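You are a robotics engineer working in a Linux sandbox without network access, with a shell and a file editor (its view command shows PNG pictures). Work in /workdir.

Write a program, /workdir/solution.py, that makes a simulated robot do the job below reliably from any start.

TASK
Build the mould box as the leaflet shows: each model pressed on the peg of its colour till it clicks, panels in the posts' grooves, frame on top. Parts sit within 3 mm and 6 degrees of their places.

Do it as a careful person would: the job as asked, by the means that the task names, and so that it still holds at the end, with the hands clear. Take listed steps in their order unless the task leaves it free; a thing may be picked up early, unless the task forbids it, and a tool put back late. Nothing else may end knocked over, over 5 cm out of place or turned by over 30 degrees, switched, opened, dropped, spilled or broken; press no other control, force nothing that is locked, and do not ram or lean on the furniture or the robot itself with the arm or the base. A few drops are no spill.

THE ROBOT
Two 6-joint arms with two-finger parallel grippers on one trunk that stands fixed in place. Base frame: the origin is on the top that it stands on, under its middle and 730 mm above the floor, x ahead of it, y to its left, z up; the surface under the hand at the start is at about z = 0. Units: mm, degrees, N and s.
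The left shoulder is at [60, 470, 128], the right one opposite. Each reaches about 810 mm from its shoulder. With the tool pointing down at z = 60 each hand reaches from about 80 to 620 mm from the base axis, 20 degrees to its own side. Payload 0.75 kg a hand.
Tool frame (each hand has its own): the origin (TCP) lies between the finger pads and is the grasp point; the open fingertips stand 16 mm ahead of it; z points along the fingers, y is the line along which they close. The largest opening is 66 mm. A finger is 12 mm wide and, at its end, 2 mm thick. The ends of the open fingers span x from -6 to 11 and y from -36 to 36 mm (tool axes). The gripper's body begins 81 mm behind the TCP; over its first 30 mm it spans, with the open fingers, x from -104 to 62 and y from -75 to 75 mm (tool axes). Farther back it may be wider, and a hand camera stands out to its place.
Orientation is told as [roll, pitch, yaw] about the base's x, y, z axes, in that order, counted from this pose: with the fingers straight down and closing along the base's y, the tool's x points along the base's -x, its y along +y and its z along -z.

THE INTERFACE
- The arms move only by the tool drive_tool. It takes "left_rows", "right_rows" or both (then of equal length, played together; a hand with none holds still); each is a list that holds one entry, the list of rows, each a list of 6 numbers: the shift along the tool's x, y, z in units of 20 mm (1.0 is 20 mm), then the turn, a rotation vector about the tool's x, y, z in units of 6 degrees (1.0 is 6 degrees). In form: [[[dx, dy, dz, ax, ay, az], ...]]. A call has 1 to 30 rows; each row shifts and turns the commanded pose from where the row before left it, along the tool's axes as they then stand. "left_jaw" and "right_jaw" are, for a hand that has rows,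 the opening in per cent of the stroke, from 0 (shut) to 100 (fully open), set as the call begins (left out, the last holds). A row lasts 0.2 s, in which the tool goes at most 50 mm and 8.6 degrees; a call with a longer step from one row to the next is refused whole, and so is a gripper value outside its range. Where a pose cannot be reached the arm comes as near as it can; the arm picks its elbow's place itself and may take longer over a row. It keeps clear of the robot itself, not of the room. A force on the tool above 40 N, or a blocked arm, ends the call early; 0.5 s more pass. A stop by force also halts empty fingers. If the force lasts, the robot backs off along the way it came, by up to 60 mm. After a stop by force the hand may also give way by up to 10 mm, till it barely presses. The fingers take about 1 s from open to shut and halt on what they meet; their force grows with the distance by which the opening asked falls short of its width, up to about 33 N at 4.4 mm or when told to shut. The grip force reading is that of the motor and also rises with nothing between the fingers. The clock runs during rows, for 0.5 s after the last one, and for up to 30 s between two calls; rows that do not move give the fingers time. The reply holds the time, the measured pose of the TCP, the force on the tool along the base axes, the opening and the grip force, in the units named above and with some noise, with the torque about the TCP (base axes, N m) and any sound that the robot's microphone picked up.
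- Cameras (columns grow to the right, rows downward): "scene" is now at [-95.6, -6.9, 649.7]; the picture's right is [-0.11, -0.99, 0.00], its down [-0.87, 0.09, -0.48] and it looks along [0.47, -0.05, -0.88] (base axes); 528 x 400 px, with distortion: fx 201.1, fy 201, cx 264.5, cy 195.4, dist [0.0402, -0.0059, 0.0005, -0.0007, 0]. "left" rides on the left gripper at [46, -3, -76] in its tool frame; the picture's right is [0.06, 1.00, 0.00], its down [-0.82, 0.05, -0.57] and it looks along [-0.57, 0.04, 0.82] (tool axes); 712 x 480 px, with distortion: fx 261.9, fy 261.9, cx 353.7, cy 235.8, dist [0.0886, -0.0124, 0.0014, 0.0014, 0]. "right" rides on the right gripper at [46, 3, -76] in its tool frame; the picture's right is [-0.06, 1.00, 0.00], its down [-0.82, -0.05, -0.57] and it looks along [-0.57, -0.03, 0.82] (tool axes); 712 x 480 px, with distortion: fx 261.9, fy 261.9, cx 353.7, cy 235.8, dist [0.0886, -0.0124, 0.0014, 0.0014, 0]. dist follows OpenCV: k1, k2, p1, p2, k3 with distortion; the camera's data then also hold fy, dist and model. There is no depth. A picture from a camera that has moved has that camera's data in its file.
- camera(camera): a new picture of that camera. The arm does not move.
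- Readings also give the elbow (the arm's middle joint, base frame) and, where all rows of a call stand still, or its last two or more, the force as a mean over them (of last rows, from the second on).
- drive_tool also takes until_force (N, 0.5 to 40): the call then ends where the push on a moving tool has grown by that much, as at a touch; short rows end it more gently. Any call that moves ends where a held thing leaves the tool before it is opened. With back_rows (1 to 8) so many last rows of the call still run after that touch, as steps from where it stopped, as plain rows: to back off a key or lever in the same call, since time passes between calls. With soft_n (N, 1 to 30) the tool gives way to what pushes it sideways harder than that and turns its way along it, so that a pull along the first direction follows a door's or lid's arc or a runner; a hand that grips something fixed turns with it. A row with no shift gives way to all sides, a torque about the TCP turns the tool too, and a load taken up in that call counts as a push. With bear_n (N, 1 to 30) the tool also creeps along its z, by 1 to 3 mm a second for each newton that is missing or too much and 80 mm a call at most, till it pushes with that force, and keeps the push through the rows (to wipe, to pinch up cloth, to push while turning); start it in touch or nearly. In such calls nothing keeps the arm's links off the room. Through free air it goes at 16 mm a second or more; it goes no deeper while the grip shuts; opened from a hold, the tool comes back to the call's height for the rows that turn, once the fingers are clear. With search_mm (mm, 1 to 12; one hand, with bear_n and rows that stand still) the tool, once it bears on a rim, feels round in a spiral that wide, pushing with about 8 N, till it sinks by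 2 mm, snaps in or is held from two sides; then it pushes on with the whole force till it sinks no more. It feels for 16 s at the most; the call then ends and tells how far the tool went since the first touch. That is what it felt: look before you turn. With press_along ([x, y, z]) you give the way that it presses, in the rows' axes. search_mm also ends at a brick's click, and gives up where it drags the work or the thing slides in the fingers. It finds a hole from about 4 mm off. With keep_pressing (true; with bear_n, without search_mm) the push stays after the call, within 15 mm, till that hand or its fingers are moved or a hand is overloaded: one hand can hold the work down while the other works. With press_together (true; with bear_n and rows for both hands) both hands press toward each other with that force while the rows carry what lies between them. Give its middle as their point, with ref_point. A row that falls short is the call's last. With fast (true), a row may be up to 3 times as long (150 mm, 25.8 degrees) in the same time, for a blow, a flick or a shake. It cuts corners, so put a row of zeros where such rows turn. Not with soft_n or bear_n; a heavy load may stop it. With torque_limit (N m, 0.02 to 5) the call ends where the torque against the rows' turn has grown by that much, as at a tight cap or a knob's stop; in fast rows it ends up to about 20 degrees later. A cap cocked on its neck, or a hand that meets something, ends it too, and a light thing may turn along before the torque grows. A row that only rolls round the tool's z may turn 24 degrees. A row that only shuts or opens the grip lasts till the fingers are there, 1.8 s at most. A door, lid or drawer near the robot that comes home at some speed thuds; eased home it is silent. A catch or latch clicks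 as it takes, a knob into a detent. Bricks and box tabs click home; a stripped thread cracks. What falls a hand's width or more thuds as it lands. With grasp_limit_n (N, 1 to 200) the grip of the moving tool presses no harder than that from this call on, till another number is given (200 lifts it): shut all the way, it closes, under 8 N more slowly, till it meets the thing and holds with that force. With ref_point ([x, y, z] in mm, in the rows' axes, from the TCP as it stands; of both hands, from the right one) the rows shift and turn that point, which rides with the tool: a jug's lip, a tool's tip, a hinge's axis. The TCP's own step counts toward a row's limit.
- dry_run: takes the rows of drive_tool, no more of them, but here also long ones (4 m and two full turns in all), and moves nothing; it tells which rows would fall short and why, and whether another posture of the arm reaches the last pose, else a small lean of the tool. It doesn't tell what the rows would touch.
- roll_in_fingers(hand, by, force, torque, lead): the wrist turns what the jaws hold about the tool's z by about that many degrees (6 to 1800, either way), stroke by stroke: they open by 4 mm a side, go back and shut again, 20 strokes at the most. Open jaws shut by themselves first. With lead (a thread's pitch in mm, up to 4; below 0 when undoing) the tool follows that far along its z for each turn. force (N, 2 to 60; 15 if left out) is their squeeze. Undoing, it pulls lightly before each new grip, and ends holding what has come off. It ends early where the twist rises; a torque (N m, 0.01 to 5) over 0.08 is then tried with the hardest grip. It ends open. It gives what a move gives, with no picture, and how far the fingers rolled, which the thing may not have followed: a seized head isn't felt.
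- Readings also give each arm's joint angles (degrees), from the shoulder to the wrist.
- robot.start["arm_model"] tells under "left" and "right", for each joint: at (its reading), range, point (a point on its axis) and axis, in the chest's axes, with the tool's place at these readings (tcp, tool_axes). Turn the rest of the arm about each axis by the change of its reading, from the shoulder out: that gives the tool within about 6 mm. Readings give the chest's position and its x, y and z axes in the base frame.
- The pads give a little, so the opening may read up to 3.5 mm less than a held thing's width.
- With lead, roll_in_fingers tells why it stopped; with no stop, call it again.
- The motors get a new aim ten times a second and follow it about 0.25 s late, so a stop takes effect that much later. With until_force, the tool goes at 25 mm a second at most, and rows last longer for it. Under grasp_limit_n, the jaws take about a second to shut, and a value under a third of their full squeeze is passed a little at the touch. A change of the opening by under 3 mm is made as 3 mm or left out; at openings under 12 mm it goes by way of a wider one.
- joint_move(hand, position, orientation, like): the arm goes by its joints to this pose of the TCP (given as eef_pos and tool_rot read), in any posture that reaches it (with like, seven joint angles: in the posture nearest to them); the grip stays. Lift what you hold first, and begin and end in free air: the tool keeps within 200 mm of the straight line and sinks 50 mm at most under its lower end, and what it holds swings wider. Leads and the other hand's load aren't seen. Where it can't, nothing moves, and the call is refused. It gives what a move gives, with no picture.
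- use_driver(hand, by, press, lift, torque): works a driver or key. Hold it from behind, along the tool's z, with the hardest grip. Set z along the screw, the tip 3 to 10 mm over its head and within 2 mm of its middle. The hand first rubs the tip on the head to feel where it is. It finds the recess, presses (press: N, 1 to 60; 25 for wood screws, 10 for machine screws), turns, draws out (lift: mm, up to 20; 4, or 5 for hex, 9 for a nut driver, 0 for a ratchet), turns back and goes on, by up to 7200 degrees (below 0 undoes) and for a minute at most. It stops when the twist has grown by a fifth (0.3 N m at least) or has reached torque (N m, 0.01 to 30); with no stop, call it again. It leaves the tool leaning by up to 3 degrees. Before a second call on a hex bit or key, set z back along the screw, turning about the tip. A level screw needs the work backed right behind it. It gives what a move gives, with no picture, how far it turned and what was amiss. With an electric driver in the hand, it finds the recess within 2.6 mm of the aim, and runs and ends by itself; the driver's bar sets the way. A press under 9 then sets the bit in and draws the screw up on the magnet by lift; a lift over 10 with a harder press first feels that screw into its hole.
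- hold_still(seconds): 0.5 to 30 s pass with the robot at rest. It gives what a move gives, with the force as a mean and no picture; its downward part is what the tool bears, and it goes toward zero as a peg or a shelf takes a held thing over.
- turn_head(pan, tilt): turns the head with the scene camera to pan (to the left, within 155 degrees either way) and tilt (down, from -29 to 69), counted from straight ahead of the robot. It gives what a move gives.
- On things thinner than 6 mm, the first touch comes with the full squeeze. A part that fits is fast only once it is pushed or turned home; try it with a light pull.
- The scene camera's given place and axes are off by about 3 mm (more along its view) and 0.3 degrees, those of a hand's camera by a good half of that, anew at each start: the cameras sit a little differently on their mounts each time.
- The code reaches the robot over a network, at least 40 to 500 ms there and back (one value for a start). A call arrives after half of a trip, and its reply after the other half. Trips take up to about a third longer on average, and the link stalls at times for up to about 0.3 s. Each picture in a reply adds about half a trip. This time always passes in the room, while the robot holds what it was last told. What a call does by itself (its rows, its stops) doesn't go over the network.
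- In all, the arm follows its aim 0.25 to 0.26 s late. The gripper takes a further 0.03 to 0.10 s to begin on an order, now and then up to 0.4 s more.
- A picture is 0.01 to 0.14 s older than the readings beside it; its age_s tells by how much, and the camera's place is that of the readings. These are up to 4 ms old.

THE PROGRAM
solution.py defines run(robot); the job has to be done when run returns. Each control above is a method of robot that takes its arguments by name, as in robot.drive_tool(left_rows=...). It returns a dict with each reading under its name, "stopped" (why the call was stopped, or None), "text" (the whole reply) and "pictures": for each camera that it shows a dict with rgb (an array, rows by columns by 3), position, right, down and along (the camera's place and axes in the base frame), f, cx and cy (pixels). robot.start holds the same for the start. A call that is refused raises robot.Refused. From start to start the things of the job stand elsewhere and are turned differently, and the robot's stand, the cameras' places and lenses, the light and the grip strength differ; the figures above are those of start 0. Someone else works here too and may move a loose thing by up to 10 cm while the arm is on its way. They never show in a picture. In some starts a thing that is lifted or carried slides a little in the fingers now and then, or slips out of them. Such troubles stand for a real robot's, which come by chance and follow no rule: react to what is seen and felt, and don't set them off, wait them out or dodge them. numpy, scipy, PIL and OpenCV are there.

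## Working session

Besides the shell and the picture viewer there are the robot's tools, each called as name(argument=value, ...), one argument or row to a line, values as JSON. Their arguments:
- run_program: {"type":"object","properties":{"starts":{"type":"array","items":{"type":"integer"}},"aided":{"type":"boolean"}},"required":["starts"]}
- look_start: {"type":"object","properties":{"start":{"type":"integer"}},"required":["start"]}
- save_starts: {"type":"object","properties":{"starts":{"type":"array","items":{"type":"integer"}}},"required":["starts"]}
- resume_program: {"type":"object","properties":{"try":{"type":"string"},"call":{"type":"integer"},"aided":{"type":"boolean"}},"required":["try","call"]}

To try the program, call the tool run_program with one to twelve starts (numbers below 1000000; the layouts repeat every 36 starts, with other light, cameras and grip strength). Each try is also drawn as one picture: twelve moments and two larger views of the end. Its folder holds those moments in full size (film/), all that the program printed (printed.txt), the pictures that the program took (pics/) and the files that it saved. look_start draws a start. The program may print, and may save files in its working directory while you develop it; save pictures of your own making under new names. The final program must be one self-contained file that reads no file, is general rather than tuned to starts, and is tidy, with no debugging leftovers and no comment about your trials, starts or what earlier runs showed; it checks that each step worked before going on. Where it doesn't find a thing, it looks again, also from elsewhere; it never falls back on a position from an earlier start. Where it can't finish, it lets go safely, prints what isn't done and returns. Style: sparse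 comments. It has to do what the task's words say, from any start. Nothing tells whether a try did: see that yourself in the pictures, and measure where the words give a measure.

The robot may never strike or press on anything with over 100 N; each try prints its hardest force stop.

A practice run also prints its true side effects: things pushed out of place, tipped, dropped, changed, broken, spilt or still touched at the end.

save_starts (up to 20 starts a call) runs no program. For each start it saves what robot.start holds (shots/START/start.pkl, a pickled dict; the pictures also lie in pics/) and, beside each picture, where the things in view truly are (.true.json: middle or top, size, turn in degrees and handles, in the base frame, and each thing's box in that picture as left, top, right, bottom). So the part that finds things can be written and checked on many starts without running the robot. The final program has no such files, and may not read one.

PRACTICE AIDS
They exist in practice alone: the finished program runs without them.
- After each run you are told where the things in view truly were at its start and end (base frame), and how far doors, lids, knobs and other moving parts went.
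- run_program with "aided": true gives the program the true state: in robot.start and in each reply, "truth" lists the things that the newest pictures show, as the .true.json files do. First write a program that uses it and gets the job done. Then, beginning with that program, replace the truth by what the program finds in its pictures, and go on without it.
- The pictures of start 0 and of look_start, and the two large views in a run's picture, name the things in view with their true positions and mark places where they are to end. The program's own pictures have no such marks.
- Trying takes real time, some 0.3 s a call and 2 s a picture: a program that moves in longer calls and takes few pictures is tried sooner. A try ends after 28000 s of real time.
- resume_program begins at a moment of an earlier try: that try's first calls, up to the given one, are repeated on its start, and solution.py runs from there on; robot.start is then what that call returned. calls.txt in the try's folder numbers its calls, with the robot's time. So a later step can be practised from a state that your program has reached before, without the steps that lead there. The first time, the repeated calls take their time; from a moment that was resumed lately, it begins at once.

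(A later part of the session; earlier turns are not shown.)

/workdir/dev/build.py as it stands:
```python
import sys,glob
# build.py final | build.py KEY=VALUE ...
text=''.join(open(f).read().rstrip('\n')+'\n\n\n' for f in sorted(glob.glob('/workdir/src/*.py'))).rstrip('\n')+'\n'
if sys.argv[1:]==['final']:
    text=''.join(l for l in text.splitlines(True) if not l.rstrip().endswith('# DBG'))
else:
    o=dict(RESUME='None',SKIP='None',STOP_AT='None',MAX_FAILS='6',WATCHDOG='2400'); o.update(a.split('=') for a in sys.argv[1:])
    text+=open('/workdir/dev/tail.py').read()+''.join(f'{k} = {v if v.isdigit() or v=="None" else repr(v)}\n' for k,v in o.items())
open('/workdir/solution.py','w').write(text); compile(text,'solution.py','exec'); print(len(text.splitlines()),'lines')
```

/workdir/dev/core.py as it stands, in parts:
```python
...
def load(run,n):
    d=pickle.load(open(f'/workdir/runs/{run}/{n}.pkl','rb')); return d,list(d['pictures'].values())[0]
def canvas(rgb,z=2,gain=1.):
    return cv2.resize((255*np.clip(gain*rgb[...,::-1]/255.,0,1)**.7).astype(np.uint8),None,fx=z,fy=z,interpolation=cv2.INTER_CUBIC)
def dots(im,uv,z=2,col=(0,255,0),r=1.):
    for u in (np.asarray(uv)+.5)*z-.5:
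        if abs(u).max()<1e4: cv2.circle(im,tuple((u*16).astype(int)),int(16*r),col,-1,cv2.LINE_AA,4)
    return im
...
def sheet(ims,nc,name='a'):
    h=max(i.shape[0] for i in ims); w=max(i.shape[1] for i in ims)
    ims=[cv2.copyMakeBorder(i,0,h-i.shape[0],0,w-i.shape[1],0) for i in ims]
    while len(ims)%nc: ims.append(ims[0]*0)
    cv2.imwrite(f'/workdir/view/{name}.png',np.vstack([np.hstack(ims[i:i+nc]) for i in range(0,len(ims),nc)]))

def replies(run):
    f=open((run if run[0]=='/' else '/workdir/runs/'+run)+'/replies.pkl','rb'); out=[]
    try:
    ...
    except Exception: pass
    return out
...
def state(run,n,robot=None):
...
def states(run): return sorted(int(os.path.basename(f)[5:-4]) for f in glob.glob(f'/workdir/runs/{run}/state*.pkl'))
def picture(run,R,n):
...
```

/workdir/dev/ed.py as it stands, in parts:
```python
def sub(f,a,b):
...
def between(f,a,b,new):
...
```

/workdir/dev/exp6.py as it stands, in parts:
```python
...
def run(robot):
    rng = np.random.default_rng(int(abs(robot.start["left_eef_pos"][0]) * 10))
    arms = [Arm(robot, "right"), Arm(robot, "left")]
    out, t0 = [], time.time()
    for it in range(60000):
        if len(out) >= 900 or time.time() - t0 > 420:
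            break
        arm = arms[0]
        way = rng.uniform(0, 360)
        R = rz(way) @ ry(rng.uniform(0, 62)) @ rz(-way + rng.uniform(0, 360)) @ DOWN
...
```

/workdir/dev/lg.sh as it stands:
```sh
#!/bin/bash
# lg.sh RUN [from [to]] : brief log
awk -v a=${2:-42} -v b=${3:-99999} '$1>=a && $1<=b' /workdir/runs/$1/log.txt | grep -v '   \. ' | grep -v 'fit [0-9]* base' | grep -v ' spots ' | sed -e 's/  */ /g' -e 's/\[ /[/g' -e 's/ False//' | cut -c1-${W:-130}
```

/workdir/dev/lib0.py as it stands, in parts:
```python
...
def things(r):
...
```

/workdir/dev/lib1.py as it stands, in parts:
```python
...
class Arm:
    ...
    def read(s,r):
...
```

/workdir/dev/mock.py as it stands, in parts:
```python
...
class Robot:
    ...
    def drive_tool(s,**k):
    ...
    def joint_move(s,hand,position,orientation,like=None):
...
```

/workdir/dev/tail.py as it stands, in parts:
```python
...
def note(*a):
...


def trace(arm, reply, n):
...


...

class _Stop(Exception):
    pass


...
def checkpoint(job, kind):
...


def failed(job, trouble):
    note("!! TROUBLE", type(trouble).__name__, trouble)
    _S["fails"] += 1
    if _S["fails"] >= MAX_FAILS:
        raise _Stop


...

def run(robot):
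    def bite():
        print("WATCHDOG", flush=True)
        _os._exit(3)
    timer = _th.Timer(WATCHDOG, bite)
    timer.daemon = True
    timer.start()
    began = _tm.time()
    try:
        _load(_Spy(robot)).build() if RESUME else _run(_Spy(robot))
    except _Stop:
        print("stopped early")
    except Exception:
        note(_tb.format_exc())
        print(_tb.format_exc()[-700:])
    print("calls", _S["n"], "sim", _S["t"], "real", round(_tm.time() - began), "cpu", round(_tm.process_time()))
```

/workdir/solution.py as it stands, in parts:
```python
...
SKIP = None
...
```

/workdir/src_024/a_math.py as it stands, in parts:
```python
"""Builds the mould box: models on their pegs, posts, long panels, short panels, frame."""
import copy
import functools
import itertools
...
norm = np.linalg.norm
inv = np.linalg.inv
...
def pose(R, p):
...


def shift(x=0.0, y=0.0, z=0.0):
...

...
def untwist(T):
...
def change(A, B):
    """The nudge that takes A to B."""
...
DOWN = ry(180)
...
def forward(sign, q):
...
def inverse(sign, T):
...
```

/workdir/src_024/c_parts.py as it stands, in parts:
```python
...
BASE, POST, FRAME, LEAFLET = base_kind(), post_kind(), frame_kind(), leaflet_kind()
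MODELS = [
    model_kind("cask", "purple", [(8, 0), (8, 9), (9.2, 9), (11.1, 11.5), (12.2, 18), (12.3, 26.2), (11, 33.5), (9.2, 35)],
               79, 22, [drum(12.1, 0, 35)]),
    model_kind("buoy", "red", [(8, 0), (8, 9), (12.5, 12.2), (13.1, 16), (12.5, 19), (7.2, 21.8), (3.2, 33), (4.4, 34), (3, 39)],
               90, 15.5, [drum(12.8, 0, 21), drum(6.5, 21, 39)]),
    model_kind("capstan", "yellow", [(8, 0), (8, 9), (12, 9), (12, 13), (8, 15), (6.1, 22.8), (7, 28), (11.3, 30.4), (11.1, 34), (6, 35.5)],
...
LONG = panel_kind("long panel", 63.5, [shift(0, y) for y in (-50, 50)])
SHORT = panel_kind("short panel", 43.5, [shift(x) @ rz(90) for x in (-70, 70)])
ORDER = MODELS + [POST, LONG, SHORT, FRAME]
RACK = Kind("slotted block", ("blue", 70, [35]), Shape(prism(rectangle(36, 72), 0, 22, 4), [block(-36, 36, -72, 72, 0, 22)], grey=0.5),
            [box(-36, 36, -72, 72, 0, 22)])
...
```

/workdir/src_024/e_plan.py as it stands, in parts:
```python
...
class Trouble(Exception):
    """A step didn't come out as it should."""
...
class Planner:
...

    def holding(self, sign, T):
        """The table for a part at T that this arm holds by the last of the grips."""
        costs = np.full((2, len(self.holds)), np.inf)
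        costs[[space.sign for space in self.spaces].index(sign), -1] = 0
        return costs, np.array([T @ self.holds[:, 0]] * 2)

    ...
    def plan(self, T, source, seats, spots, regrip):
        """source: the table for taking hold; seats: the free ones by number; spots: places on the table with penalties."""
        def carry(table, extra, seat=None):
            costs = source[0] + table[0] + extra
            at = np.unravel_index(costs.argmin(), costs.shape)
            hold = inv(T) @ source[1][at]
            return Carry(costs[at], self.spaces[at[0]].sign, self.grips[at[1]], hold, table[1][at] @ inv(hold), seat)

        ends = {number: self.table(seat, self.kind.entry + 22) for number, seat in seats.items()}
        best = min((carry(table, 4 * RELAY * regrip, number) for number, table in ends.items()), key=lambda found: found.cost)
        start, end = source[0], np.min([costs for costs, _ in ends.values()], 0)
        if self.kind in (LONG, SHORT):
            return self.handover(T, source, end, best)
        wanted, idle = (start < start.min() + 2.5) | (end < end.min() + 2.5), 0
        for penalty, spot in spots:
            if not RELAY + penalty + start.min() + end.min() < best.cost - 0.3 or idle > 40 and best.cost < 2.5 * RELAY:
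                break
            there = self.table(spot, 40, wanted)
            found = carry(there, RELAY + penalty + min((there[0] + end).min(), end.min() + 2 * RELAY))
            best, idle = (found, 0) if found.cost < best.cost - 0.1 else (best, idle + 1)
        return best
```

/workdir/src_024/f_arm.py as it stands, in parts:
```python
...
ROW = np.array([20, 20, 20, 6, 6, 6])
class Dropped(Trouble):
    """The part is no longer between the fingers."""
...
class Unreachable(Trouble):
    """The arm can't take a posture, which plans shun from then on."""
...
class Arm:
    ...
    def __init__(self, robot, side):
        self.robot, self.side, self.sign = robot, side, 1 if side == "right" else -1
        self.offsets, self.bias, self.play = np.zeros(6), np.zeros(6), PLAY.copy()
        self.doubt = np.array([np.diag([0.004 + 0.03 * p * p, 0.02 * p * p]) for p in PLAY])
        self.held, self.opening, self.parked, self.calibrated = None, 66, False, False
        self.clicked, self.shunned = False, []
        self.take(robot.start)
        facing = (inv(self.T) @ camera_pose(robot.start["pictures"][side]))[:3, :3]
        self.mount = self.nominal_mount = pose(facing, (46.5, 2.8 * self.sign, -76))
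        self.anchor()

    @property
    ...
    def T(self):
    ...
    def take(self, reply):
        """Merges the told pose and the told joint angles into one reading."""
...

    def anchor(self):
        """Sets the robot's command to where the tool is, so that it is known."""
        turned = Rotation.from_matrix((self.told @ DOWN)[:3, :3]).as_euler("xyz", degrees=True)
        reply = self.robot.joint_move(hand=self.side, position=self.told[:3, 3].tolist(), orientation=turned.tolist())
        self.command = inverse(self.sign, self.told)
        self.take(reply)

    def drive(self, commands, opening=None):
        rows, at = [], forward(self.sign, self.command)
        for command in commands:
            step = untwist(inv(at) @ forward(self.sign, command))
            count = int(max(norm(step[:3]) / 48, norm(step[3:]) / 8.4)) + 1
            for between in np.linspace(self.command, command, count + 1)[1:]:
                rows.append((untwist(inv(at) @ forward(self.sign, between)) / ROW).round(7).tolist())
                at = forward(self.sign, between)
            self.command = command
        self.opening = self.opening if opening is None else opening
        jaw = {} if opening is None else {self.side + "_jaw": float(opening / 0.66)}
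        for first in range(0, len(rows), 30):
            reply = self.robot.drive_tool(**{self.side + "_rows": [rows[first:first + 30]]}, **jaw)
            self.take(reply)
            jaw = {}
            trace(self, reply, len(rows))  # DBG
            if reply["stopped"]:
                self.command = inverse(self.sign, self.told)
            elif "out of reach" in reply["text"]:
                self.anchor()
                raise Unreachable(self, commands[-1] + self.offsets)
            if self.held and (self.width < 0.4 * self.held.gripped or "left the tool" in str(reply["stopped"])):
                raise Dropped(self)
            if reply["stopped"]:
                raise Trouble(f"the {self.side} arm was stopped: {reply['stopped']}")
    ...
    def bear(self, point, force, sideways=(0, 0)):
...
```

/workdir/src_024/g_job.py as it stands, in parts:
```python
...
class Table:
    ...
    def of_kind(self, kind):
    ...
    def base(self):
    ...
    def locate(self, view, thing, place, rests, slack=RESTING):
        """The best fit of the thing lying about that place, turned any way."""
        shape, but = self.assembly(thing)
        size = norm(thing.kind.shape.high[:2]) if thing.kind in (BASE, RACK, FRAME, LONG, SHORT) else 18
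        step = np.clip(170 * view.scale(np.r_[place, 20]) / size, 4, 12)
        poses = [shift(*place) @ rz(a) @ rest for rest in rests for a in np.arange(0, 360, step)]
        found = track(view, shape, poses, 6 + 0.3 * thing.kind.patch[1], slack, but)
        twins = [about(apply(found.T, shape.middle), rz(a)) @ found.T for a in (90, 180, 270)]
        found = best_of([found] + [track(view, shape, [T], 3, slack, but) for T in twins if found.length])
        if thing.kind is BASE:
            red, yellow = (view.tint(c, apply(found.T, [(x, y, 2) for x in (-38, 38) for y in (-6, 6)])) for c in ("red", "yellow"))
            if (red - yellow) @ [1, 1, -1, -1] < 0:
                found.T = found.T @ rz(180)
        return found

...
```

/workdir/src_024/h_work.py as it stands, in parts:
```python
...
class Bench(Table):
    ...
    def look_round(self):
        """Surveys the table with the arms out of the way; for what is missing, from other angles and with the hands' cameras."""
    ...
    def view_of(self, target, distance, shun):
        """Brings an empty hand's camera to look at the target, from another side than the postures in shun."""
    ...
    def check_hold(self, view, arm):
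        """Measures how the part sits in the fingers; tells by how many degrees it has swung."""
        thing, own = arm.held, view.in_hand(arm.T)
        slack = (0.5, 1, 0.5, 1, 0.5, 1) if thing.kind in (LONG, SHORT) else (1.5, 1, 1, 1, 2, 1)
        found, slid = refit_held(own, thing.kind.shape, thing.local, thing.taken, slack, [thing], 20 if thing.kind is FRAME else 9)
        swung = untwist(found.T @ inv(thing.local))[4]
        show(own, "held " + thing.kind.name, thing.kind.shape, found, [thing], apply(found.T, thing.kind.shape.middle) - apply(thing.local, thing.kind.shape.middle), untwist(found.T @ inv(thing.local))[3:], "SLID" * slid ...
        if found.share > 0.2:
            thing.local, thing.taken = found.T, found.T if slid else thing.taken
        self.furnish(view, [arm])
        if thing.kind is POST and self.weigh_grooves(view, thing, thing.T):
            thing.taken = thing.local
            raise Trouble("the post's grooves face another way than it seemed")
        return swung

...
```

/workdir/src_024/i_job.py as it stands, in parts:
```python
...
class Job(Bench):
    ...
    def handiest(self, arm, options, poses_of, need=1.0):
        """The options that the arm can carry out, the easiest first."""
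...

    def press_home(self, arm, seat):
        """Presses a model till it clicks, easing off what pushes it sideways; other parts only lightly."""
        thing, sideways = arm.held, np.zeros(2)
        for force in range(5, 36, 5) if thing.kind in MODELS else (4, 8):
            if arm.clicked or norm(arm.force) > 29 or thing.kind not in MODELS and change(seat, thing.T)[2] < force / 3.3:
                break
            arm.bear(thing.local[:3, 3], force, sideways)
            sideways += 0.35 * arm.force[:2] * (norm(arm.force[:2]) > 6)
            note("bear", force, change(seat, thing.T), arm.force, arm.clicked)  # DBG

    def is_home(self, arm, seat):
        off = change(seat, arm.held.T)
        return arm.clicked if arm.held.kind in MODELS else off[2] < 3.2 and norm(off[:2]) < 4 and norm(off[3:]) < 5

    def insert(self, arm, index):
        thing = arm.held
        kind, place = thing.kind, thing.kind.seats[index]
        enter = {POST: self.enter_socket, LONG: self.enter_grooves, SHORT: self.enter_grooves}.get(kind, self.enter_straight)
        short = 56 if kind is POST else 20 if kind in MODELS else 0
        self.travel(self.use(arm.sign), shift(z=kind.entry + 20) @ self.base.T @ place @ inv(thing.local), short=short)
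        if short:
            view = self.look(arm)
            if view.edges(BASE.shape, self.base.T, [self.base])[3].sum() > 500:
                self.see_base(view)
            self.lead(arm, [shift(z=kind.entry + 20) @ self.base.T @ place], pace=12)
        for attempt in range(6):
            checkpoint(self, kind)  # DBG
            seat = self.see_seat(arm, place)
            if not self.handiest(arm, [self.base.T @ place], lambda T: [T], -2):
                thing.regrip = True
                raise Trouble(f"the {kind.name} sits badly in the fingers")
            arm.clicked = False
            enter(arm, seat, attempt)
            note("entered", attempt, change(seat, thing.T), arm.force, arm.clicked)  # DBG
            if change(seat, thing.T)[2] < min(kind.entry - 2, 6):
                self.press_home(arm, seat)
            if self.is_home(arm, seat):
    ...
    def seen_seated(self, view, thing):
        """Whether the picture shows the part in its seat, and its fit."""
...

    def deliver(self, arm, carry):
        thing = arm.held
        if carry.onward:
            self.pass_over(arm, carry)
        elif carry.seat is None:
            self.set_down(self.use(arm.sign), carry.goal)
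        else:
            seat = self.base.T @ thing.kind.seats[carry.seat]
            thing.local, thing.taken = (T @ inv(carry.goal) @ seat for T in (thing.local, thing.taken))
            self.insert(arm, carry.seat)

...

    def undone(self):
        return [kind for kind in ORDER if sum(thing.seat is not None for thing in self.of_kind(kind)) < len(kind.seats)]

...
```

View /workdir/view/a.png

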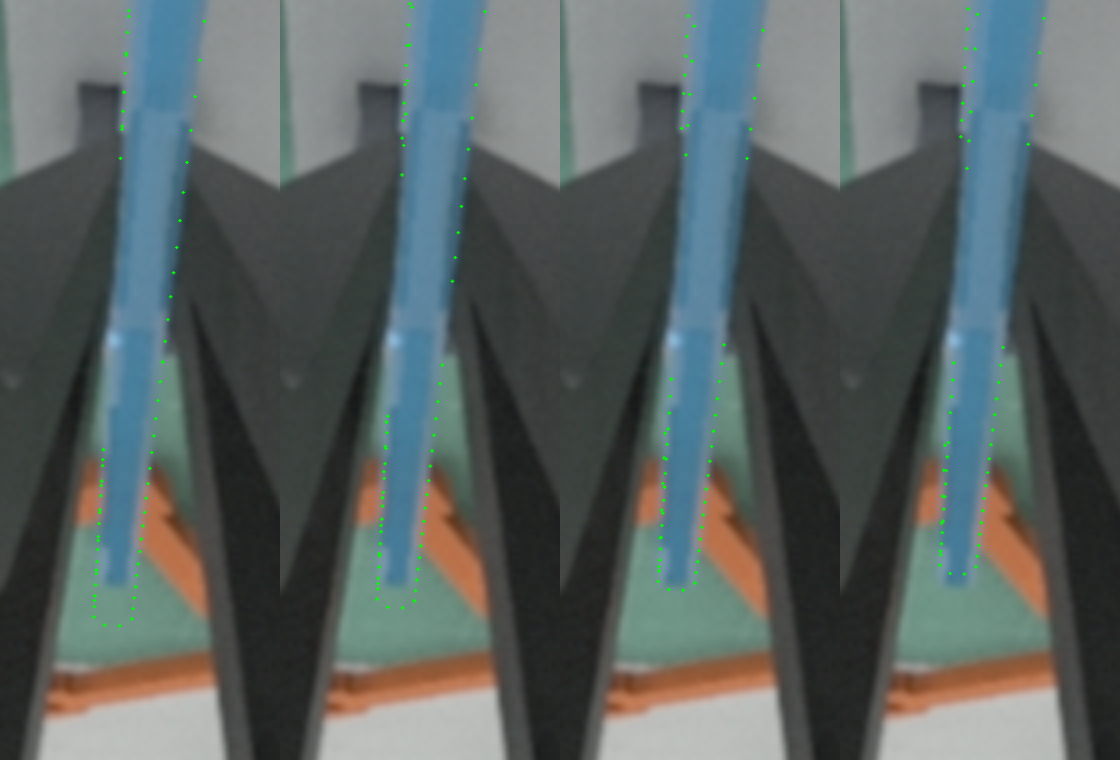

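```bash
cd /workdir/dev; cat > t1.py <<'E'
from core import *
run='024_start24'
R=replies(run)
ims=[]
for n in (69,70):
    call,cam,name,share,uv=pickle.load(open(f'/workdir/runs/{run}/fit{n:03d}.pkl','rb'))
    p=picture(run,R,call); im=canvas(p['rgb'],3,1.1); dots(im,uv,3); ims.append(im[20*3:290*3,300*3:(620 if n==69 else 420)*3])
sheet(ims[:1],1)
for c in range(236,246):
    r=R[c][2]
    if 'left_eef_pos' in r: print(c,r['left_eef_pos'],r['left_grip_width'],r['left_grasp_force'])
for run in ('024_start3','024_start9','024_start17'):
    R=replies(run); print(run,sorted({(round(r[2]['left_grip_width']),round(r[2]['left_grasp_force'])) for r in R[1:] if 'left_eef_pos' in r[2] and r[2]['left_grip_width']<6}))
E
python3 t1.py
```

```text
236 [360.4, 134.9, 86.8] 20.2 0.1
238 [361.2, 142.7, 62.2] 20.2 0.1
239 [360.6, 143.7, 55.3] 20.2 0.0
240 [361.7, 144.3, 55.2] 20.2 0.0
241 [361.7, 144.3, 55.3] 3.8 32.8
242 [360.9, 144.9, 76.3] 3.8 32.6
243 [257.2, -60.1, 185.1] 3.8 33.4
244 [248.8, -70.0, 129.8] 3.8 33.2
024_start3 [(4, 32), (4, 33), (4, 34)]
024_start9 [(4, 23), (4, 24), (4, 25)]
024_start17 [(4, 21), (4, 22), (4, 23)]
```

View /workdir/view/a.png

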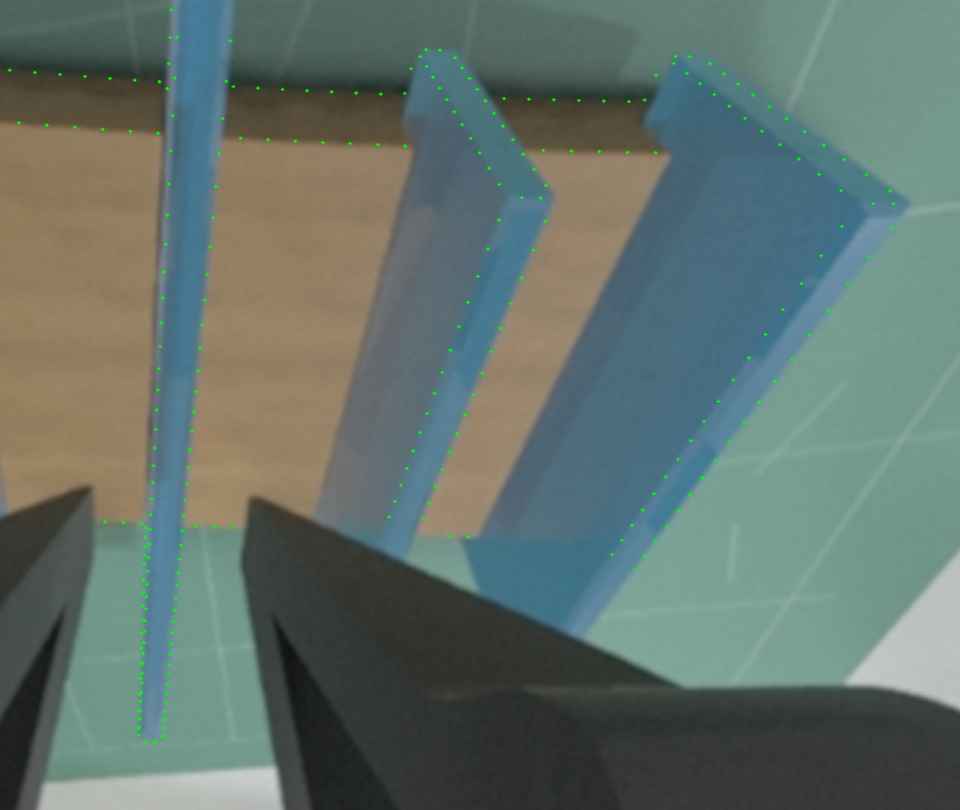

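```bash
cd /workdir && awk '$1>=360 && $1<=372' runs/024_start29/log.txt | grep -v "\. short" | sed -e 's/  */ /g' -e 's/stops so far.*N//' | cut -c1-330; echo; awk '$1>=436 && $1<=452' runs/024_start10/log.txt | grep -v "\. short" | sed -e 's/  */ /g' -e 's/stops so far.*N//'| cut -c1-330
```

```text
 360 873.5 . l 17 [319.2 -69.6 105.9] F [ 3.9 -6.4 6.7] w 3.90 
 360 873.5 centred [ 2.32 -2.6 41.86 -0.73 -0.41 0.25] [ 3.9 -6.4 6.7]
 360 873.5 entered 0 [ 2.32 -2.6 41.86 -0.73 -0.41 0.25] [ 3.9 -6.4 6.7] False
 361 875.0 . l 4 [320.5 -70.7 115.2] F [-6.71 12.72 -3.99] w 3.90 
 362 876.9 . l 6 [323.1 -72.1 135.6] F [ 6.3 -10.5 4.1] w 3.90 
 362 876.9 == long panel
 363 876.9 fit 92 held long panel 0.80 831 [ 6.12 -0.53 48.12] [-2.66 0.01 0.94] [-0.05 -8.51 0.12] SLID
 363 876.9 fit 93 base 0.67 1831 [267.41 -67.76 18.16] [ 0.24 -0.3 2.16 -0.16 -0.04 0.07]
 363 876.9 handiest [2.22]
 363 876.9 handiest [ inf 0.42]
 364 879.9 . l 5 [317.7 -67.7 138.3] F [ 0.3 -2.7 -0.8] w 3.90 
 365 881.8 . l 6 [317.8 -68.1 124.3] F [-4.5 9.3 -5.2] w 3.90 
 365 881.8 hover -63.50 [ 0.37 0.12 2.65 0.02 -0.04 0.3 ]
 366 888.6 . l 49 [320.4 -59.4 120.4] F [-8.1 16.1 -5.4] w 3.90 
 367 893.3 . l 49 [320. -62.6 114.9] F [-3.6 6.8 -4.5] w 3.90 
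 367 893.3 levelled [ 2.88 5.44 48.21 -0.27 -0.47 0.14] [-3.6 6.8 -4.5]
 367 893.3 !! TROUBLE Unreachable the left arm can't get there
 367 893.3 == long panel
 367 893.3 plan long panel 7.79 -1 None [241.54 33.96 234.18] lean 6.63 88.35 71.16
 368 900.8 . l 30 [204.9 63.7 234.4] F [-0.3 -0.9 1.9] w 3.90 
 369 900.8 fit 94 held long panel 0.81 849 [ 6.14 -0.46 48.26] [0.1 0.06 0.14] [-0.02 -0.19 -0.18] 
 370 906.7 . r 22 [260.6 11.5 234.4] F [ 0.3 -0.3 -0.1] w 20.00 
 371 906.7 fit 95 offered 0.83 695 [12.06 3.87 23.98] [-2.86 1.21 -0.31 -0.91 -0.57 0.64]
 372 909.0 . r 6 [244.9 24.6 219.2] F [-0.5 -1.9 -0.9] w 20.00 

 436 1055.6 . l 18 [ 302.4 -189. 117.4] F [0.1 0.8 4.1] w 3.80 
 436 1055.6 centred [ 3.5 -5.11 50.31 -1.48 -0.99 0.05] [0.1 0.8 4.1]
 436 1055.6 entered 2 [ 3.5 -5.11 50.31 -1.48 -0.99 0.05] [0.1 0.8 4.1] False
 437 1056.9 . l 4 [ 303. -191. 126.2] F [-4.59 15.34 -3.48] w 3.80 
 438 1058.7 . l 5 [ 303.4 -191.9 142.3] F [-0.6 1.9 -0.9] w 3.80 
 438 1058.7 == short panel
 439 1058.7 fit 113 held short panel 0.85 596 [29.77 -0.15 41.49] [-3.14 0.03 1.07] [-0.01 -4.39 -0.06] SLID
 439 1058.7 fit 114 base 0.50 1863 [ 355.98 -144.31 18.62] [-1.35 1.1 2.62 1. 0.7 0.08]
 439 1058.7 handiest [2.02]
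 439 1058.7 handiest [ inf 1.01]
 440 1062.6 . l 12 [ 296.2 -182.5 140. ] F [ 0.5 -3. -0.5] w 3.80 
 441 1064.4 . l 6 [ 297.7 -181.5 124. ] F [-0.4 2.3 -1.9] w 3.80 
 442 1065.7 . l 4 [ 297.5 -181.6 124.4] F [-1.2 1.2 -2.6] w 3.80 
 442 1065.7 hover -43.50 [ 0.86 0.43 0.94 0.08 -0.1 0.16]
 443 1072.5 . l 65 [ 293. -176.7 123.2] F [-4.3 16.7 -2.5] w 3.80 
 444 1079.1 . l 65 [ 297.3 -182.4 119. ] F [-5.8 18.7 -3.2] w 3.80 
 445 1080.7 . l 65 [ 297.7 -181.9 109.1] F [ 3.5 -11.7 -0.3] w 3.80 
 445 1080.7 levelled [-0.88 3.37 39.46 0.53 -0.16 0.13] [ 3.5 -11.7 -0.3]
 445 1080.7 !! TROUBLE Unreachable the left arm can't get there
 445 1080.7 == short panel
 445 1080.7 plan short panel 5.94 -1 None [347.16 70.26 275.77] lean 35.35 80.10 64.09
 446 1087.7 . l 33 [336.4 116.2 249.8] F [ 1.6 -1.8 2.9] w 3.80 
 447 1088.8 . l 33 [337.6 116. 251.3] F [ 4.6 -1.1 -0.9] w 3.80 
 448 1088.8 fit 115 held short panel 0.79 599 [29.74 -0.05 41.76] [0.02 0.02 0.23] [-0.09 -0.14 0.18] 
 449 1095.0 . r 25 [351.7 52.3 300.6] F [ 0. -0.2 -0.3] w 19.80 
 450 1095.0 fit 116 offered 0.81 602 [-17.48 -2.23 28.66] [ 0.53 -2.2 -0.07 0.75 0.74 -0.4 ]
 451 1096.9 . r 6 [345.3 73.9 290.5] F [-4.3 -4.7 -3.1] w 19.80 
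 452 1098.5 . r 5 [344.9 80.8 286.8] F [0.1 0.6 0.3] w 19.80 
```

```bash
cd /workdir/dev && cat > stretch.py <<'E'
from core import *
import re,collections
rows=collections.defaultdict(list)
for pre in sys.argv[1:]:
  for d in sorted(glob.glob(f'/workdir/runs/{pre}*')):
    run=os.path.basename(d); log=open(d+'/log.txt').read().split('\n'); st=states(run)
    cur=None
    for l in log:
        w=l.split()
        if len(w)>3 and w[2]=='entered':
            c=max(s for s in st if s<int(w[0])); 
            if w[3]=='0':
                job=state(run,c); a=[a for a in job.arms if a.held][0]; th=a.held
                seat=min((job.base.T@T for T in th.kind.seats),key=lambda T:norm(T[:2,3]-th.T[:2,3]))
                q=inverse(a.sign,seat@inv(th.local)); cur=[round(q[2]),0,run[-2:].strip('t'),''];rows[th.kind.name[:4] if th.kind not in MODELS else 'mod'].append(cur)
            cur[1]+=1
        if 'TROUBLE' in l and cur and cur[3]=='': cur[3]='T'
        if ' seated ' in l and cur and cur[3]=='': cur[3]=' '
for k,L in rows.items():
    L.sort(); print(k,len(L),' '.join(f'{q}:{n}{t.strip()}'+(f'(s{r})' if n>1 else '') for q,n,r,t in L))
E
python3 stretch.py 024
```

```text
mod 39 56:1 58:1 62:1 64:1 66:1 67:1 67:1 69:1 69:1 73:1 75:1 80:1 81:2T(s29) 82:1 82:2(s29) 84:1 84:1 89:1 90:1 91:1 92:1 94:1 96:1 99:1 100:1 101:1 104:2(s17) 108:1 116:1 117:3(s13) 120:1 121:1 121:1T 121:1T 122:1 122:1 124:1 127:1 131:1
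post 48 42:1 48:1 52:2(s14) 53:1 53:2(s3) 54:1 54:2(s10) 58:1 59:2(s21) 60:1 60:1 62:1 62:2(s17) 64:1 64:1 65:1 65:1 67:2(s10) 68:1 68:1 70:1 71:1 73:1 75:1 75:1 75:1 76:1 76:1 77:1 77:1 80:1 81:2(s9) 82:1 82:1 83:1 84:1 90:1 92:1 97:1 98:1 98:1 104:1 108:1 111:1 111:1 111:1 113:1 117:2(s24)
long 26 48:1 51:1 52:1 53:1T 53:1 54:1 56:1 57:1 57:1 58:1 60:1 61:1 62:1 64:1 64:1 67:6T(s24) 69:1 69:1 71:1 77:1 88:1 89:1 90:1 93:1 97:1 108:1
shor 26 43:1 44:1 48:3T(s10) 58:2(s3) 59:1 61:1 65:1 67:1 67:6(s24) 68:1 68:6T(s24) 69:1 71:1 72:1 73:1 74:1 74:1 74:1 83:1 87:1 100:1 102:1 106:1 111:1 117:1 118:1
fram 12 63:1 68:1 68:1 68:1 68:1 75:1 79:1 79:1 89:1 92:1 93:1 94:1
```

```bash
cd /workdir && cat dev/ed.py; for d in runs/024_start* runs/020_start*; do awk '/ bear /{ gsub(/[\[\]]/," "); n=split($0,w," "); if (w[n]=="True") printf "%s/%s ", prev, pz; prev=w[n-1]; pz=w[7] } / entered /{prev=0}' $d/log.txt; done; echo
```

```text
def sub(f,a,b):
    f='/workdir/'+f; s=open(f).read(); assert s.count(a)==1,(f,a,s.count(a)); open(f,'w').write(s.replace(a,b))
def between(f,a,b,new):
    f='/workdir/'+f; s=open(f).read(); assert s.count(a)==1,(f,a,s.count(a)); i=s.index(a); j=s.index(b,i+1) if b else len(s); open(f,'w').write(s[:i]+new+s[j:])
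A,B,C,D,E,F,G,H,I='src/a_math.py src/b_shape.py src/c_parts.py src/d_view.py src/e_plan.py src/f_arm.py src/g_job.py src/h_work.py src/i_job.py'.split()
8.4/0.6 6./1.15 7.1/0.78 8.1/-0.38 10.2/1.01 5.9/0.61 11.6/0.87 13.3/1.03 10.7/1.06 6.2/0.51 11.5/0.03 5.2/1.08 13./0.37 12.1/1.08 7.5/0.84 10.3/1.18 5.9/1.49 10.6/0.93 12.7/1.08 4.5/1.28 6.8/0.76 0/ 2.8/1.68 8.7/0.84 5.5/-0.09 9.3/1.1 9.6/1.92 6.4/0.39 7.2/0.68 9.5/1.51 6.7/1.72 8.7/1.69 3.8/1.56 8.6/0.95 6./1.51 6.2/1.01 9.2/0.21 6./1.07 6./0.18 13.6/0.1 11.1/0.64 7.9/1.38 7.1/-0.21 7.5/3.46 11.6/0.91 8.2/0.65 3./1.45 4.2/1.19 3.5/1.43 5./0.78 5.7/1.13 10.2/1.18 6.8/0.55 1.4/1.49 3.8/0.75 6.5/0.74 14.5/1.1 6.6/0.52 11.5/1.59 8.9/0.79 5.9/1.6 10.2/0.77 9.1/1.91 6.5/1.27 0/0.27 
```

```bash
cd /workdir/dev && cat > e1.py <<'E'
from ed import *
between(I,'    def press_home','    def insert','''    def press_home(self, arm, seat):
        """Presses a model till it clicks or slides in the fingers, easing off what pushes it sideways; other parts only lightly."""
        thing, sideways, model = arm.held, np.zeros(2), arm.held.kind in MODELS
        for force in range(5, 36, 5) if model else (4, 8):
            if arm.clicked or arm.force[2] > 18 or norm(arm.force) > 29 or change(seat, thing.T)[2] < (-1.8 if model else force / 3.3):
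                break
            arm.bear(thing.local[:3, 3], force, sideways)
            sideways += 0.35 * arm.force[:2] * (norm(arm.force[:2]) > 6)
            note("bear", force, change(seat, thing.T), arm.force, arm.clicked)  # DBG

    def is_home(self, arm, seat):
        """A panel, which the camera sees edge-on, may hang lower in the fingers than it seems."""
        kind, off = arm.held.kind, change(seat, arm.held.T)
        if kind in MODELS:
            return arm.clicked
        return off[2] < (10 if kind in PANELS else 3.2) and norm(off[:2]) < 4 and norm(off[3:]) < 5

''')
sub(I,'''            if not self.handiest(arm, [self.base.T @ place], lambda T: [T], -2):''','''            if not self.handiest(arm, [shift(z=-3.8 * (kind in MODELS)) @ self.base.T @ place], lambda T: [T], -2):''')
sub(C,'ORDER = MODELS + [POST, LONG, SHORT, FRAME]','PANELS = [LONG, SHORT]\nORDER = [*MODELS, POST, *PANELS, FRAME]')
sub(E,'if self.kind in (LONG, SHORT):','if self.kind in PANELS:')
sub(H,'if thing.kind in (LONG, SHORT) else','if thing.kind in PANELS else')
sub(G,'(BASE, RACK, FRAME, LONG, SHORT)','(BASE, RACK, FRAME, *PANELS)')
sub(I,'''    def deliver(self''','''    def inspect(self, kinds):
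        """Looks the box over from up to three sides, and closely at each seated part that none of these views shows."""
        doubtful, shun = [thing for thing in self.things if thing.seat is not None and thing.kind in kinds], []
        while doubtful and len(shun) < 3:
            view = self.view_of(self.base.middle + (0, 0, 45), 130, shun)
            doubtful = [thing for thing in doubtful if not self.seen_seated(view, thing)[0]]
        for thing in doubtful:
            self.attempt(self.check_seated, view, thing)

    def deliver(self''')
between(I,'    def undone(self):','def run(robot)','''    def undone(self, kinds=ORDER):
        return [kind for kind in kinds if sum(thing.seat is not None for thing in self.of_kind(kind)) < len(kind.seats)]

    def attempt(self, step, *arguments):
        """Runs a step, after a look round if something was lost; tells whether it went well."""
        try:
            if self.unsure:
                self.look_round()
                self.unsure = False
            step(*arguments)
            return True
        except Exception as trouble:
            print(trouble)
            failed(self, trouble)  # DBG
            self.unsure |= isinstance(trouble, (Lost, Dropped))
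            if isinstance(trouble, Dropped):
                self.things.remove(trouble.arm.held)
                trouble.arm.held = None
            return False

    def assemble(self, kinds):
        """Seats these kinds in their order, as long as the tries last; tells whether all are in."""
        kinds = [kind for kind in kinds if kind.name.split()[0] not in str(SKIP)]  # DBG
        tries = {kind: 9 + 4 * len(kind.seats) for kind in kinds}
        while (left := self.undone(kinds)) and tries[left[0]]:
            tries[left[0]] -= 1
            checkpoint(self, left[0])  # DBG
            self.attempt(self.advance, left[0])
        return not left

    def withdraw(self):
        """Sets down what the hands still hold and parks them."""
        self.unsure = False
        for arm in self.arms:
            if arm.held and not any(arm.held is None or self.attempt(self.put_away, arm) for _ in range(2)):
                arm.held = None
                self.attempt(arm.jaws, 66)
        for arm in self.arms:
            any(self.attempt(self.park, arm) for _ in range(3))

    def build(self):
        if any(self.attempt(self.prepare) for _ in range(5)) and self.assemble(ORDER[:-1]):
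            self.attempt(self.inspect, [POST, *PANELS])
            if self.assemble(ORDER):
                self.attempt(self.inspect, ORDER)
        self.withdraw()
        print("Not done: " + ", ".join(kind.name for kind in self.undone()) if self.undone() else "The mould box is built.")


''')
between(F,'    def anchor(self):','    def holding(self','''    def anchor(self):
        """Sets the robot's command to where the tool is, so that it is known."""
        turned = Rotation.from_matrix((self.told @ DOWN)[:3, :3]).as_euler("xyz", degrees=True)
        with contextlib.suppress(self.robot.Refused):
            reply = self.robot.joint_move(hand=self.side, position=self.told[:3, 3].tolist(), orientation=turned.tolist())
            self.command = inverse(self.sign, self.told)
            self.take(reply)

    def drive(self, commands, opening=None):
        path = [self.command]
        for command in commands:
            step = untwist(inv(forward(self.sign, path[-1])) @ forward(self.sign, command))
            path += list(np.linspace(path[-1], command, int(max(norm(step[:3]) / 48, norm(step[3:]) / 8.4)) + 2)[1:])
        poses = forward(self.sign, path)
        rows = [(untwist(step) / ROW).round(7).tolist() for step in inv(poses[:-1]) @ poses[1:]]
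        self.opening = self.opening if opening is None else opening
        jaw = {} if opening is None else {self.side + "_jaw": float(opening / 0.66)}
        for first in range(0, len(rows), 30):
            reply = self.robot.drive_tool(**{self.side + "_rows": [rows[first:first + 30]]}, **jaw)
            self.take(reply)
            self.command, jaw = inverse(self.sign, self.told) if reply["stopped"] else path[min(first + 30, len(rows))], {}
            trace(self, reply, len(rows))  # DBG
            if not reply["stopped"] and "out of reach" in reply["text"]:
                self.anchor()
                raise Unreachable(self, commands[-1] + self.offsets)
            if self.held and (self.width < 0.4 * self.held.gripped or "left the tool" in str(reply["stopped"])):
                raise Dropped(self)
            if reply["stopped"]:
                raise Trouble(f"the {self.side} arm was stopped: {reply['stopped']}")

''')
sub(F,'''        self.mount = self.nominal_mount = pose(facing, (46.5, 2.8 * self.sign, -76))
''','''        self.mount = self.nominal_mount = pose(facing, (46.5, 2.8 * self.sign, -76))
        self.command = self.reading
''')
sub(A,'import copy\n','import contextlib\nimport copy\n')
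sub('dev/tail.py','class _Stop(Exception)','class _Stop(BaseException)')
sub('dev/tail.py','''    note("!! TROUBLE", type(trouble).__name__, trouble)
''','''    note("!! TROUBLE", type(trouble).__name__, trouble)
    if not isinstance(trouble, Trouble):
        note(_tb.format_exc())
        print("BUG", _tb.format_exc()[-500:])
''')
E
python3 e1.py && cd .. && python3 dev/build.py MAX_FAILS=14 WATCHDOG=540 && timeout -s INT 550 python3 dev/mock.py 16 2>&1 | tail -8; W=130 dev/lg.sh ../../tmp/mock16 | tail -32; python3 --version
```

```text
2039 lines
the short panel won't go into its place
the short panel isn't in its place
the short panel isn't in its place
the long panel isn't in its place
the long panel isn't in its place
Not done: long panel, short panel
calls 505 sim 1157.0 real 154 cpu 165
post 0.0; post 0.4; post 0.5; post 0.4; short panel 0.0; short panel 0.3; long panel 0.5; long panel 0.6; frame 0.0; buoy 0.2; cask 0.3; capstan 0.1;  455 1067.3 fit 207 slotted block 0.00 0 [0. 0. 0.]
 455 1067.3 world leaflet[568. -88. 137.]1:-1 base[310. -16. 8.]-80:-1 slotted block[363. 184. 11.]-105:-1 short panel[322. -85. 4
 457 1067.3 fit 208 leaflet 0.71 957 [499.71 -88.7 1.11]
 457 1067.3 fit 210 slotted block 0.00 0 [0. 0. 0.]
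 457 1067.3 world leaflet[568. -88. 137.]1:-1 base[310. -16. 8.]-80:-1 slotted block[363. 184. 11.]-105:-1 short panel[322. -85. 4
 466 1087.4 fit 212 seated short panel 0.00 0 [322.13 -84.71 15.78] [0. 0. 0. 0. 0. 0.]
 468 1092.3 fit 214 seated short panel 0.00 0 [322. -84.74 15.84] [0. 0. 0. 0. -0. 0.]
 468 1092.3 !! TROUBLE Lost the short panel isn't in its place
 471 1098.2 fit 215 leaflet 0.71 957 [499.62 -88.71 1.11]
 471 1098.2 fit 217 slotted block 0.00 0 [0. 0. 0.]
 471 1098.2 world leaflet[568. -88. 137.]1:-1 base[310. -16. 8.]-80:-1 slotted block[363. 184. 11.]-105:-1 long panel[260. -25. 42
 473 1098.2 fit 218 leaflet 0.71 957 [499.65 -88.71 1.1 ]
 473 1098.2 fit 220 slotted block 0.00 0 [0. 0. 0.]
 473 1098.2 world leaflet[568. -88. 137.]1:-1 base[310. -16. 8.]-80:-1 slotted block[363. 184. 11.]-105:-1 long panel[260. -25. 42
 475 1098.2 fit 221 leaflet 0.71 957 [499.64 -88.71 1.11]
 475 1098.2 fit 223 slotted block 0.00 0 [0. 0. 0.]
 475 1098.2 world leaflet[568. -88. 137.]1:-1 base[310. -16. 8.]-80:-1 slotted block[363. 184. 11.]-105:-1 long panel[260. -25. 42
 484 1118.1 fit 225 seated long panel 0.00 0 [260.51 -24.71 15.76] [0. 0. 0. 0. 0. -0.]
 486 1122.6 fit 227 seated long panel 0.00 0 [260.32 -24.64 15.88] [0. 0. 0. -0. 0. 0.]
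 486 1122.6 !! TROUBLE Lost the long panel isn't in its place
 489 1128.1 fit 228 leaflet 0.69 962 [497.74 -89.03 1.22]
 489 1128.1 fit 230 slotted block 0.00 0 [0. 0. 0.]
 489 1128.1 world leaflet[568. -88. 137.]1:-1 base[310. -16. 8.]-80:-1 slotted block[363. 184. 11.]-105:-1 long panel[359. -7. 42.
 491 1128.1 fit 231 leaflet 0.71 957 [499.54 -88.72 1.11]
 491 1128.1 fit 233 slotted block 0.00 0 [0. 0. 0.]
 491 1128.1 world leaflet[568. -88. 137.]1:-1 base[310. -16. 8.]-80:-1 slotted block[363. 184. 11.]-105:-1 long panel[359. -7. 42.
 493 1128.1 fit 234 leaflet 0.71 957 [499.59 -88.7 1.11]
 493 1128.1 fit 236 slotted block 0.00 0 [0. 0. 0.]
 493 1128.1 world leaflet[568. -88. 137.]1:-1 base[310. -16. 8.]-80:-1 slotted block[363. 184. 11.]-105:-1 long panel[359. -7. 42.
 502 1146.2 fit 238 seated long panel 0.00 0 [358.92 -6.96 15.78] [0. 0. 0. 0. 0. -0.]
 504 1151.1 fit 240 seated long panel 0.00 0 [358.82 -6.94 15.66] [0. 0. 0. -0. -0. -0.]
 504 1151.1 !! TROUBLE Lost the long panel isn't in its place
Python 3.13.15
```

```bash
cd /workdir/dev && cat > e1.py <<'E'
from ed import *
sub(I,'''            self.attempt(self.inspect, [POST, *PANELS])
            if self.assemble(ORDER):
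                self.attempt(self.inspect, ORDER)
''','''            self.attempt(self.inspect)
            self.assemble(ORDER)
''')
sub(I,'''    def inspect(self, kinds):
        """Looks the box over from up to three sides, and closely at each seated part that none of these views shows."""
        doubtful, shun = [thing for thing in self.things if thing.seat is not None and thing.kind in kinds], []
''','''    def inspect(self):
        """Looks the walls over from up to three sides, and closely at each part that none of these views shows in its seat."""
        doubtful, shun = [thing for thing in self.things if thing.seat is not None and thing.kind not in MODELS], []
''')
E
python3 e1.py; cd ..; W=140 dev/lg.sh ../../tmp/mock16 300 445 | grep -E "entered|TROUBLE|seated|plan|centred|held" | head -60
```

```text
 304 705.7 centred [-0.37 0.4 33.16 0.08 0.14 0.08] [0 0 0]
 305 705.7 fit 96 held long panel 0.87 775 [13.16 -0.11 47.01] [0.01 0.01 0.01] [-0.01 -0.01 -0.02] 
 306 708.6 entered 0 [-0.28 0.12 0.6 0.08 0.25 0.02] [0 0 0]
 310 713.1 fit 98 seated long panel 0.97 694 [358.95 -6.74 17.34] [-0.32 0.67 1.47 0.34 0.26 -0.02]
 310 713.1 plan short panel 0.15 -1 0 [298.15 53.12 16. ] lean 0.34 0.00 None
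 318 730.1 fit 101 held short panel 0.84 729 [2.22 -0.13 47.81] [-0.36 -0.08 -0.05] [0.1 0.44 0.16] 
 322 745.3 centred [0.12 -0.18 33.04 0.03 -0.07 -0.08] [0 0 0]
 323 745.3 fit 103 held short panel 0.85 695 [2.17 -0.13 47.81] [-0.03 -0. -0.01] [-0. -0.04 0.02] 
 324 748.2 entered 0 [0.12 -0.42 -0.2 0.02 0.04 -0.02] [0 0 0]
 328 752.7 fit 105 seated short panel 0.95 603 [297.98 52.7 18.66] [-0.01 0.16 2.35 0.11 0.26 -0.03]
 328 752.7 plan short panel 5.53 1 1 [321.63 -85.45 16. ] lean 41.87 42.00 None
 339 782.2 fit 108 held short panel 0.76 406 [29.79 0.09 37.57] [0.19 0.06 0.16] [-0.04 0.01 0.06] 
 344 799.3 centred [0.73 3.78 52.02 1.44 -1.32 -0.01] [0 0 0]
 344 799.3 entered 0 [0.73 3.78 52.02 1.44 -1.32 -0.01] [0 0 0]
 347 802.7 fit 110 held short panel 0.75 408 [29.8 0.11 37.53] [0.01 0. -0.03] [-0.05 0. -0.01] 
 351 817.7 centred [0.85 3.83 52. 1.48 -1.3 -0.06] [0 0 0]
 351 817.7 entered 1 [0.85 3.83 52. 1.48 -1.3 -0.06] [0 0 0]
 354 821.1 fit 112 held short panel 0.73 408 [29.79 0.12 37.54] [-0. -0. 0.] [-0.01 -0. 0.01] 
 359 838.6 centred [0.78 3.77 52.05 1.42 -1.32 -0.05] [0 0 0]
 359 838.6 entered 2 [0.78 3.77 52.05 1.42 -1.32 -0.05] [0 0 0]
 362 842.0 fit 114 held short panel 0.72 408 [29.79 0.11 37.55] [0. -0. 0.01] [0.01 -0. -0. ] 
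 366 857.4 centred [0.89 3.78 51.99 1.39 -1.33 -0.02] [0 0 0]
 366 857.4 entered 3 [0.89 3.78 51.99 1.39 -1.33 -0.02] [0 0 0]
 369 860.8 fit 116 held short panel 0.76 408 [29.78 0.12 37.54] [-0.01 0.01 -0.01] [-0.01 -0.01 0.01] 
 374 878.1 centred [0.8 3.84 51.98 1.43 -1.31 0. ] [0 0 0]
 374 878.1 entered 4 [0.8 3.84 51.98 1.43 -1.31 0. ] [0 0 0]
 377 881.5 fit 118 held short panel 0.73 408 [29.78 0.12 37.56] [-0. 0. 0.02] [0.01 0. -0.01] 
 381 896.7 centred [0.69 3.72 52.07 1.44 -1.32 -0.02] [0 0 0]
 381 896.7 entered 5 [0.69 3.72 52.07 1.44 -1.32 -0.02] [0 0 0]
 383 900.1 !! TROUBLE Trouble the short panel won't go into its place
 383 900.1 plan short panel 10.65 1 None [354.92 -82.02 264.7 ] lean 43.68 85.57 52.50
 383 900.1 plan short panel 10.65 1 None [354.92 -82.02 264.7 ] lean 43.68 85.57 52.50
 386 907.9 fit 120 held short panel 0.78 405 [29.73 0.11 37.62] [-0.06 0.01 0.07] [0.03 0.02 -0.01] 
 393 921.5 plan short panel 6.16 -1 None [336.41 -91.8 248.3 ] lean 53.05 91.63 74.66
 396 931.1 fit 122 held short panel 0.86 727 [20.88 -0.04 -3.64] [0.28 -0.06 0.34] [0.03 0.14 0.15] 
 403 945.3 plan short panel 0.82 1 1 [322.07 -84.72 16. ] lean 74.98 15.00 None
 407 963.4 fit 124 held short panel 0.76 469 [30.68 0.03 41.87] [0.11 0.04 -0.04] [0.03 0.09 0.01] 
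 412 981.5 centred [0.12 0.22 33.15 0.1 0.03 -0.1 ] [0 0 0]
 413 981.5 fit 126 held short panel 0.78 469 [30.67 0.03 41.86] [-0.01 0. -0.01] [-0. 0. -0.] 
 414 984.4 entered 0 [0.16 0.23 0.13 0.02 0.14 -0.05] [0 0 0]
 418 988.9 fit 128 seated short panel 0.96 421 [323.31 -84.59 18.03] [1.42 0.22 2.01 -0.13 0.52 -0.09]
 421 997.3 fit 130 seated short panel 0.98 328 [297.49 52.53 16.45] [0.05 -0.52 0.53 -0.06 -0.04 -0.02]
 421 997.3 fit 132 seated short panel 0.95 301 [321.87 -84.51 17.25] [-0.1 0.28 1.2 0.06 -0.37 -0.06]
 421 997.3 fit 134 seated long panel 0.94 473 [260.81 -24.78 17.46] [0.33 -0.14 1.54 0.39 -0.11 -0.07]
 421 997.3 fit 136 seated long panel 0.94 498 [358.55 -7.34 16.98] [-0.38 -0.23 0.92 -0.3 0.18 -0.01]
 421 997.3 fit 138 seated post 0.56 276 [346.26 61.99 7.23] [-0.42 0.19 1.25 0.71 0.13 -1. ]
 421 997.3 fit 140 seated post 0.64 395 [371.01 -75.93 7.18] [-0.2 0.11 1.07 -0.08 -0.35 -0.01]
 421 997.3 fit 142 seated post 0.64 368 [248.41 44.05 7.7 ] [0.18 -0.22 1.84 0.48 0.22 0.07]
 421 997.3 fit 144 seated post 0.00 0 [272.76 -93.56 5.99] [0. 0. 0. -0. 0. -0.]
 423 1002.6 fit 146 seated post 0.66 395 [272.8 -93.27 7.52] [-0.06 0.3 1.54 0.08 0.57 -0.3 ]
 423 1002.6 plan frame 0.00 1 0 [309.76 -15.88 68. ] lean 0.00 0.00 None
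 431 1020.2 fit 148 held frame 0.76 1253 [2.77 -49.94 18.06] [0.2 0.05 0.16] [-0.13 -0.02 0.01] 
 434 1026.1 entered 0 [0.05 -0.06 -0.43 -0.09 -0.07 0.06] [0 0 0]
 438 1030.6 fit 151 seated frame 0.77 1606 [309.6 -15.83 67.78] [0.03 -0.03 -0.12 0.05 -0.19 0.04]
 441 1036.0 fit 153 seated short panel 0.00 0 [297.28 53.08 15.49] [0. 0. 0. 0. 0. -0.]
 441 1036.0 fit 155 seated short panel 0.00 0 [322. -84.72 15.77] [0. 0. 0. 0. 0. 0.]
 441 1036.0 fit 157 seated long panel 0.00 0 [260.43 -24.65 15.63] [0. 0. 0. 0. 0. 0.]
 441 1036.0 fit 159 seated long panel 0.00 0 [358.85 -6.99 15.63] [0. 0. 0. -0. 0. 0.]
 441 1036.0 fit 161 seated frame 0.72 2340 [309.6 -15.7 67.62] [-0.03 0.02 -0.01 -0.05 -0.53 0.02]
 441 1036.0 fit 163 seated cask 0.89 106 [309.84 -15.69 15.17] [0.2 0.13 -0.46 -0.01 -0.18 0. ]
```

```bash
cd /workdir && python3 dev/build.py MAX_FAILS=14 WATCHDOG=540 && timeout -s INT 550 python3 dev/mock.py 18 2>&1 | tail -4; python3 dev/build.py MAX_FAILS=12 WATCHDOG=4000; rm -rf src_025; cp -r src src_025
```

```text
2038 lines
The mould box is built.
calls 332 sim 780.0 real 74 cpu 79
post 0.0; post 0.0; post 0.4; post 0.0; short panel 0.3; short panel 0.0; long panel 0.0; long panel 0.2; frame 0.0; buoy 0.1; cask 0.6; capstan 0.1; 2038 lines
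```

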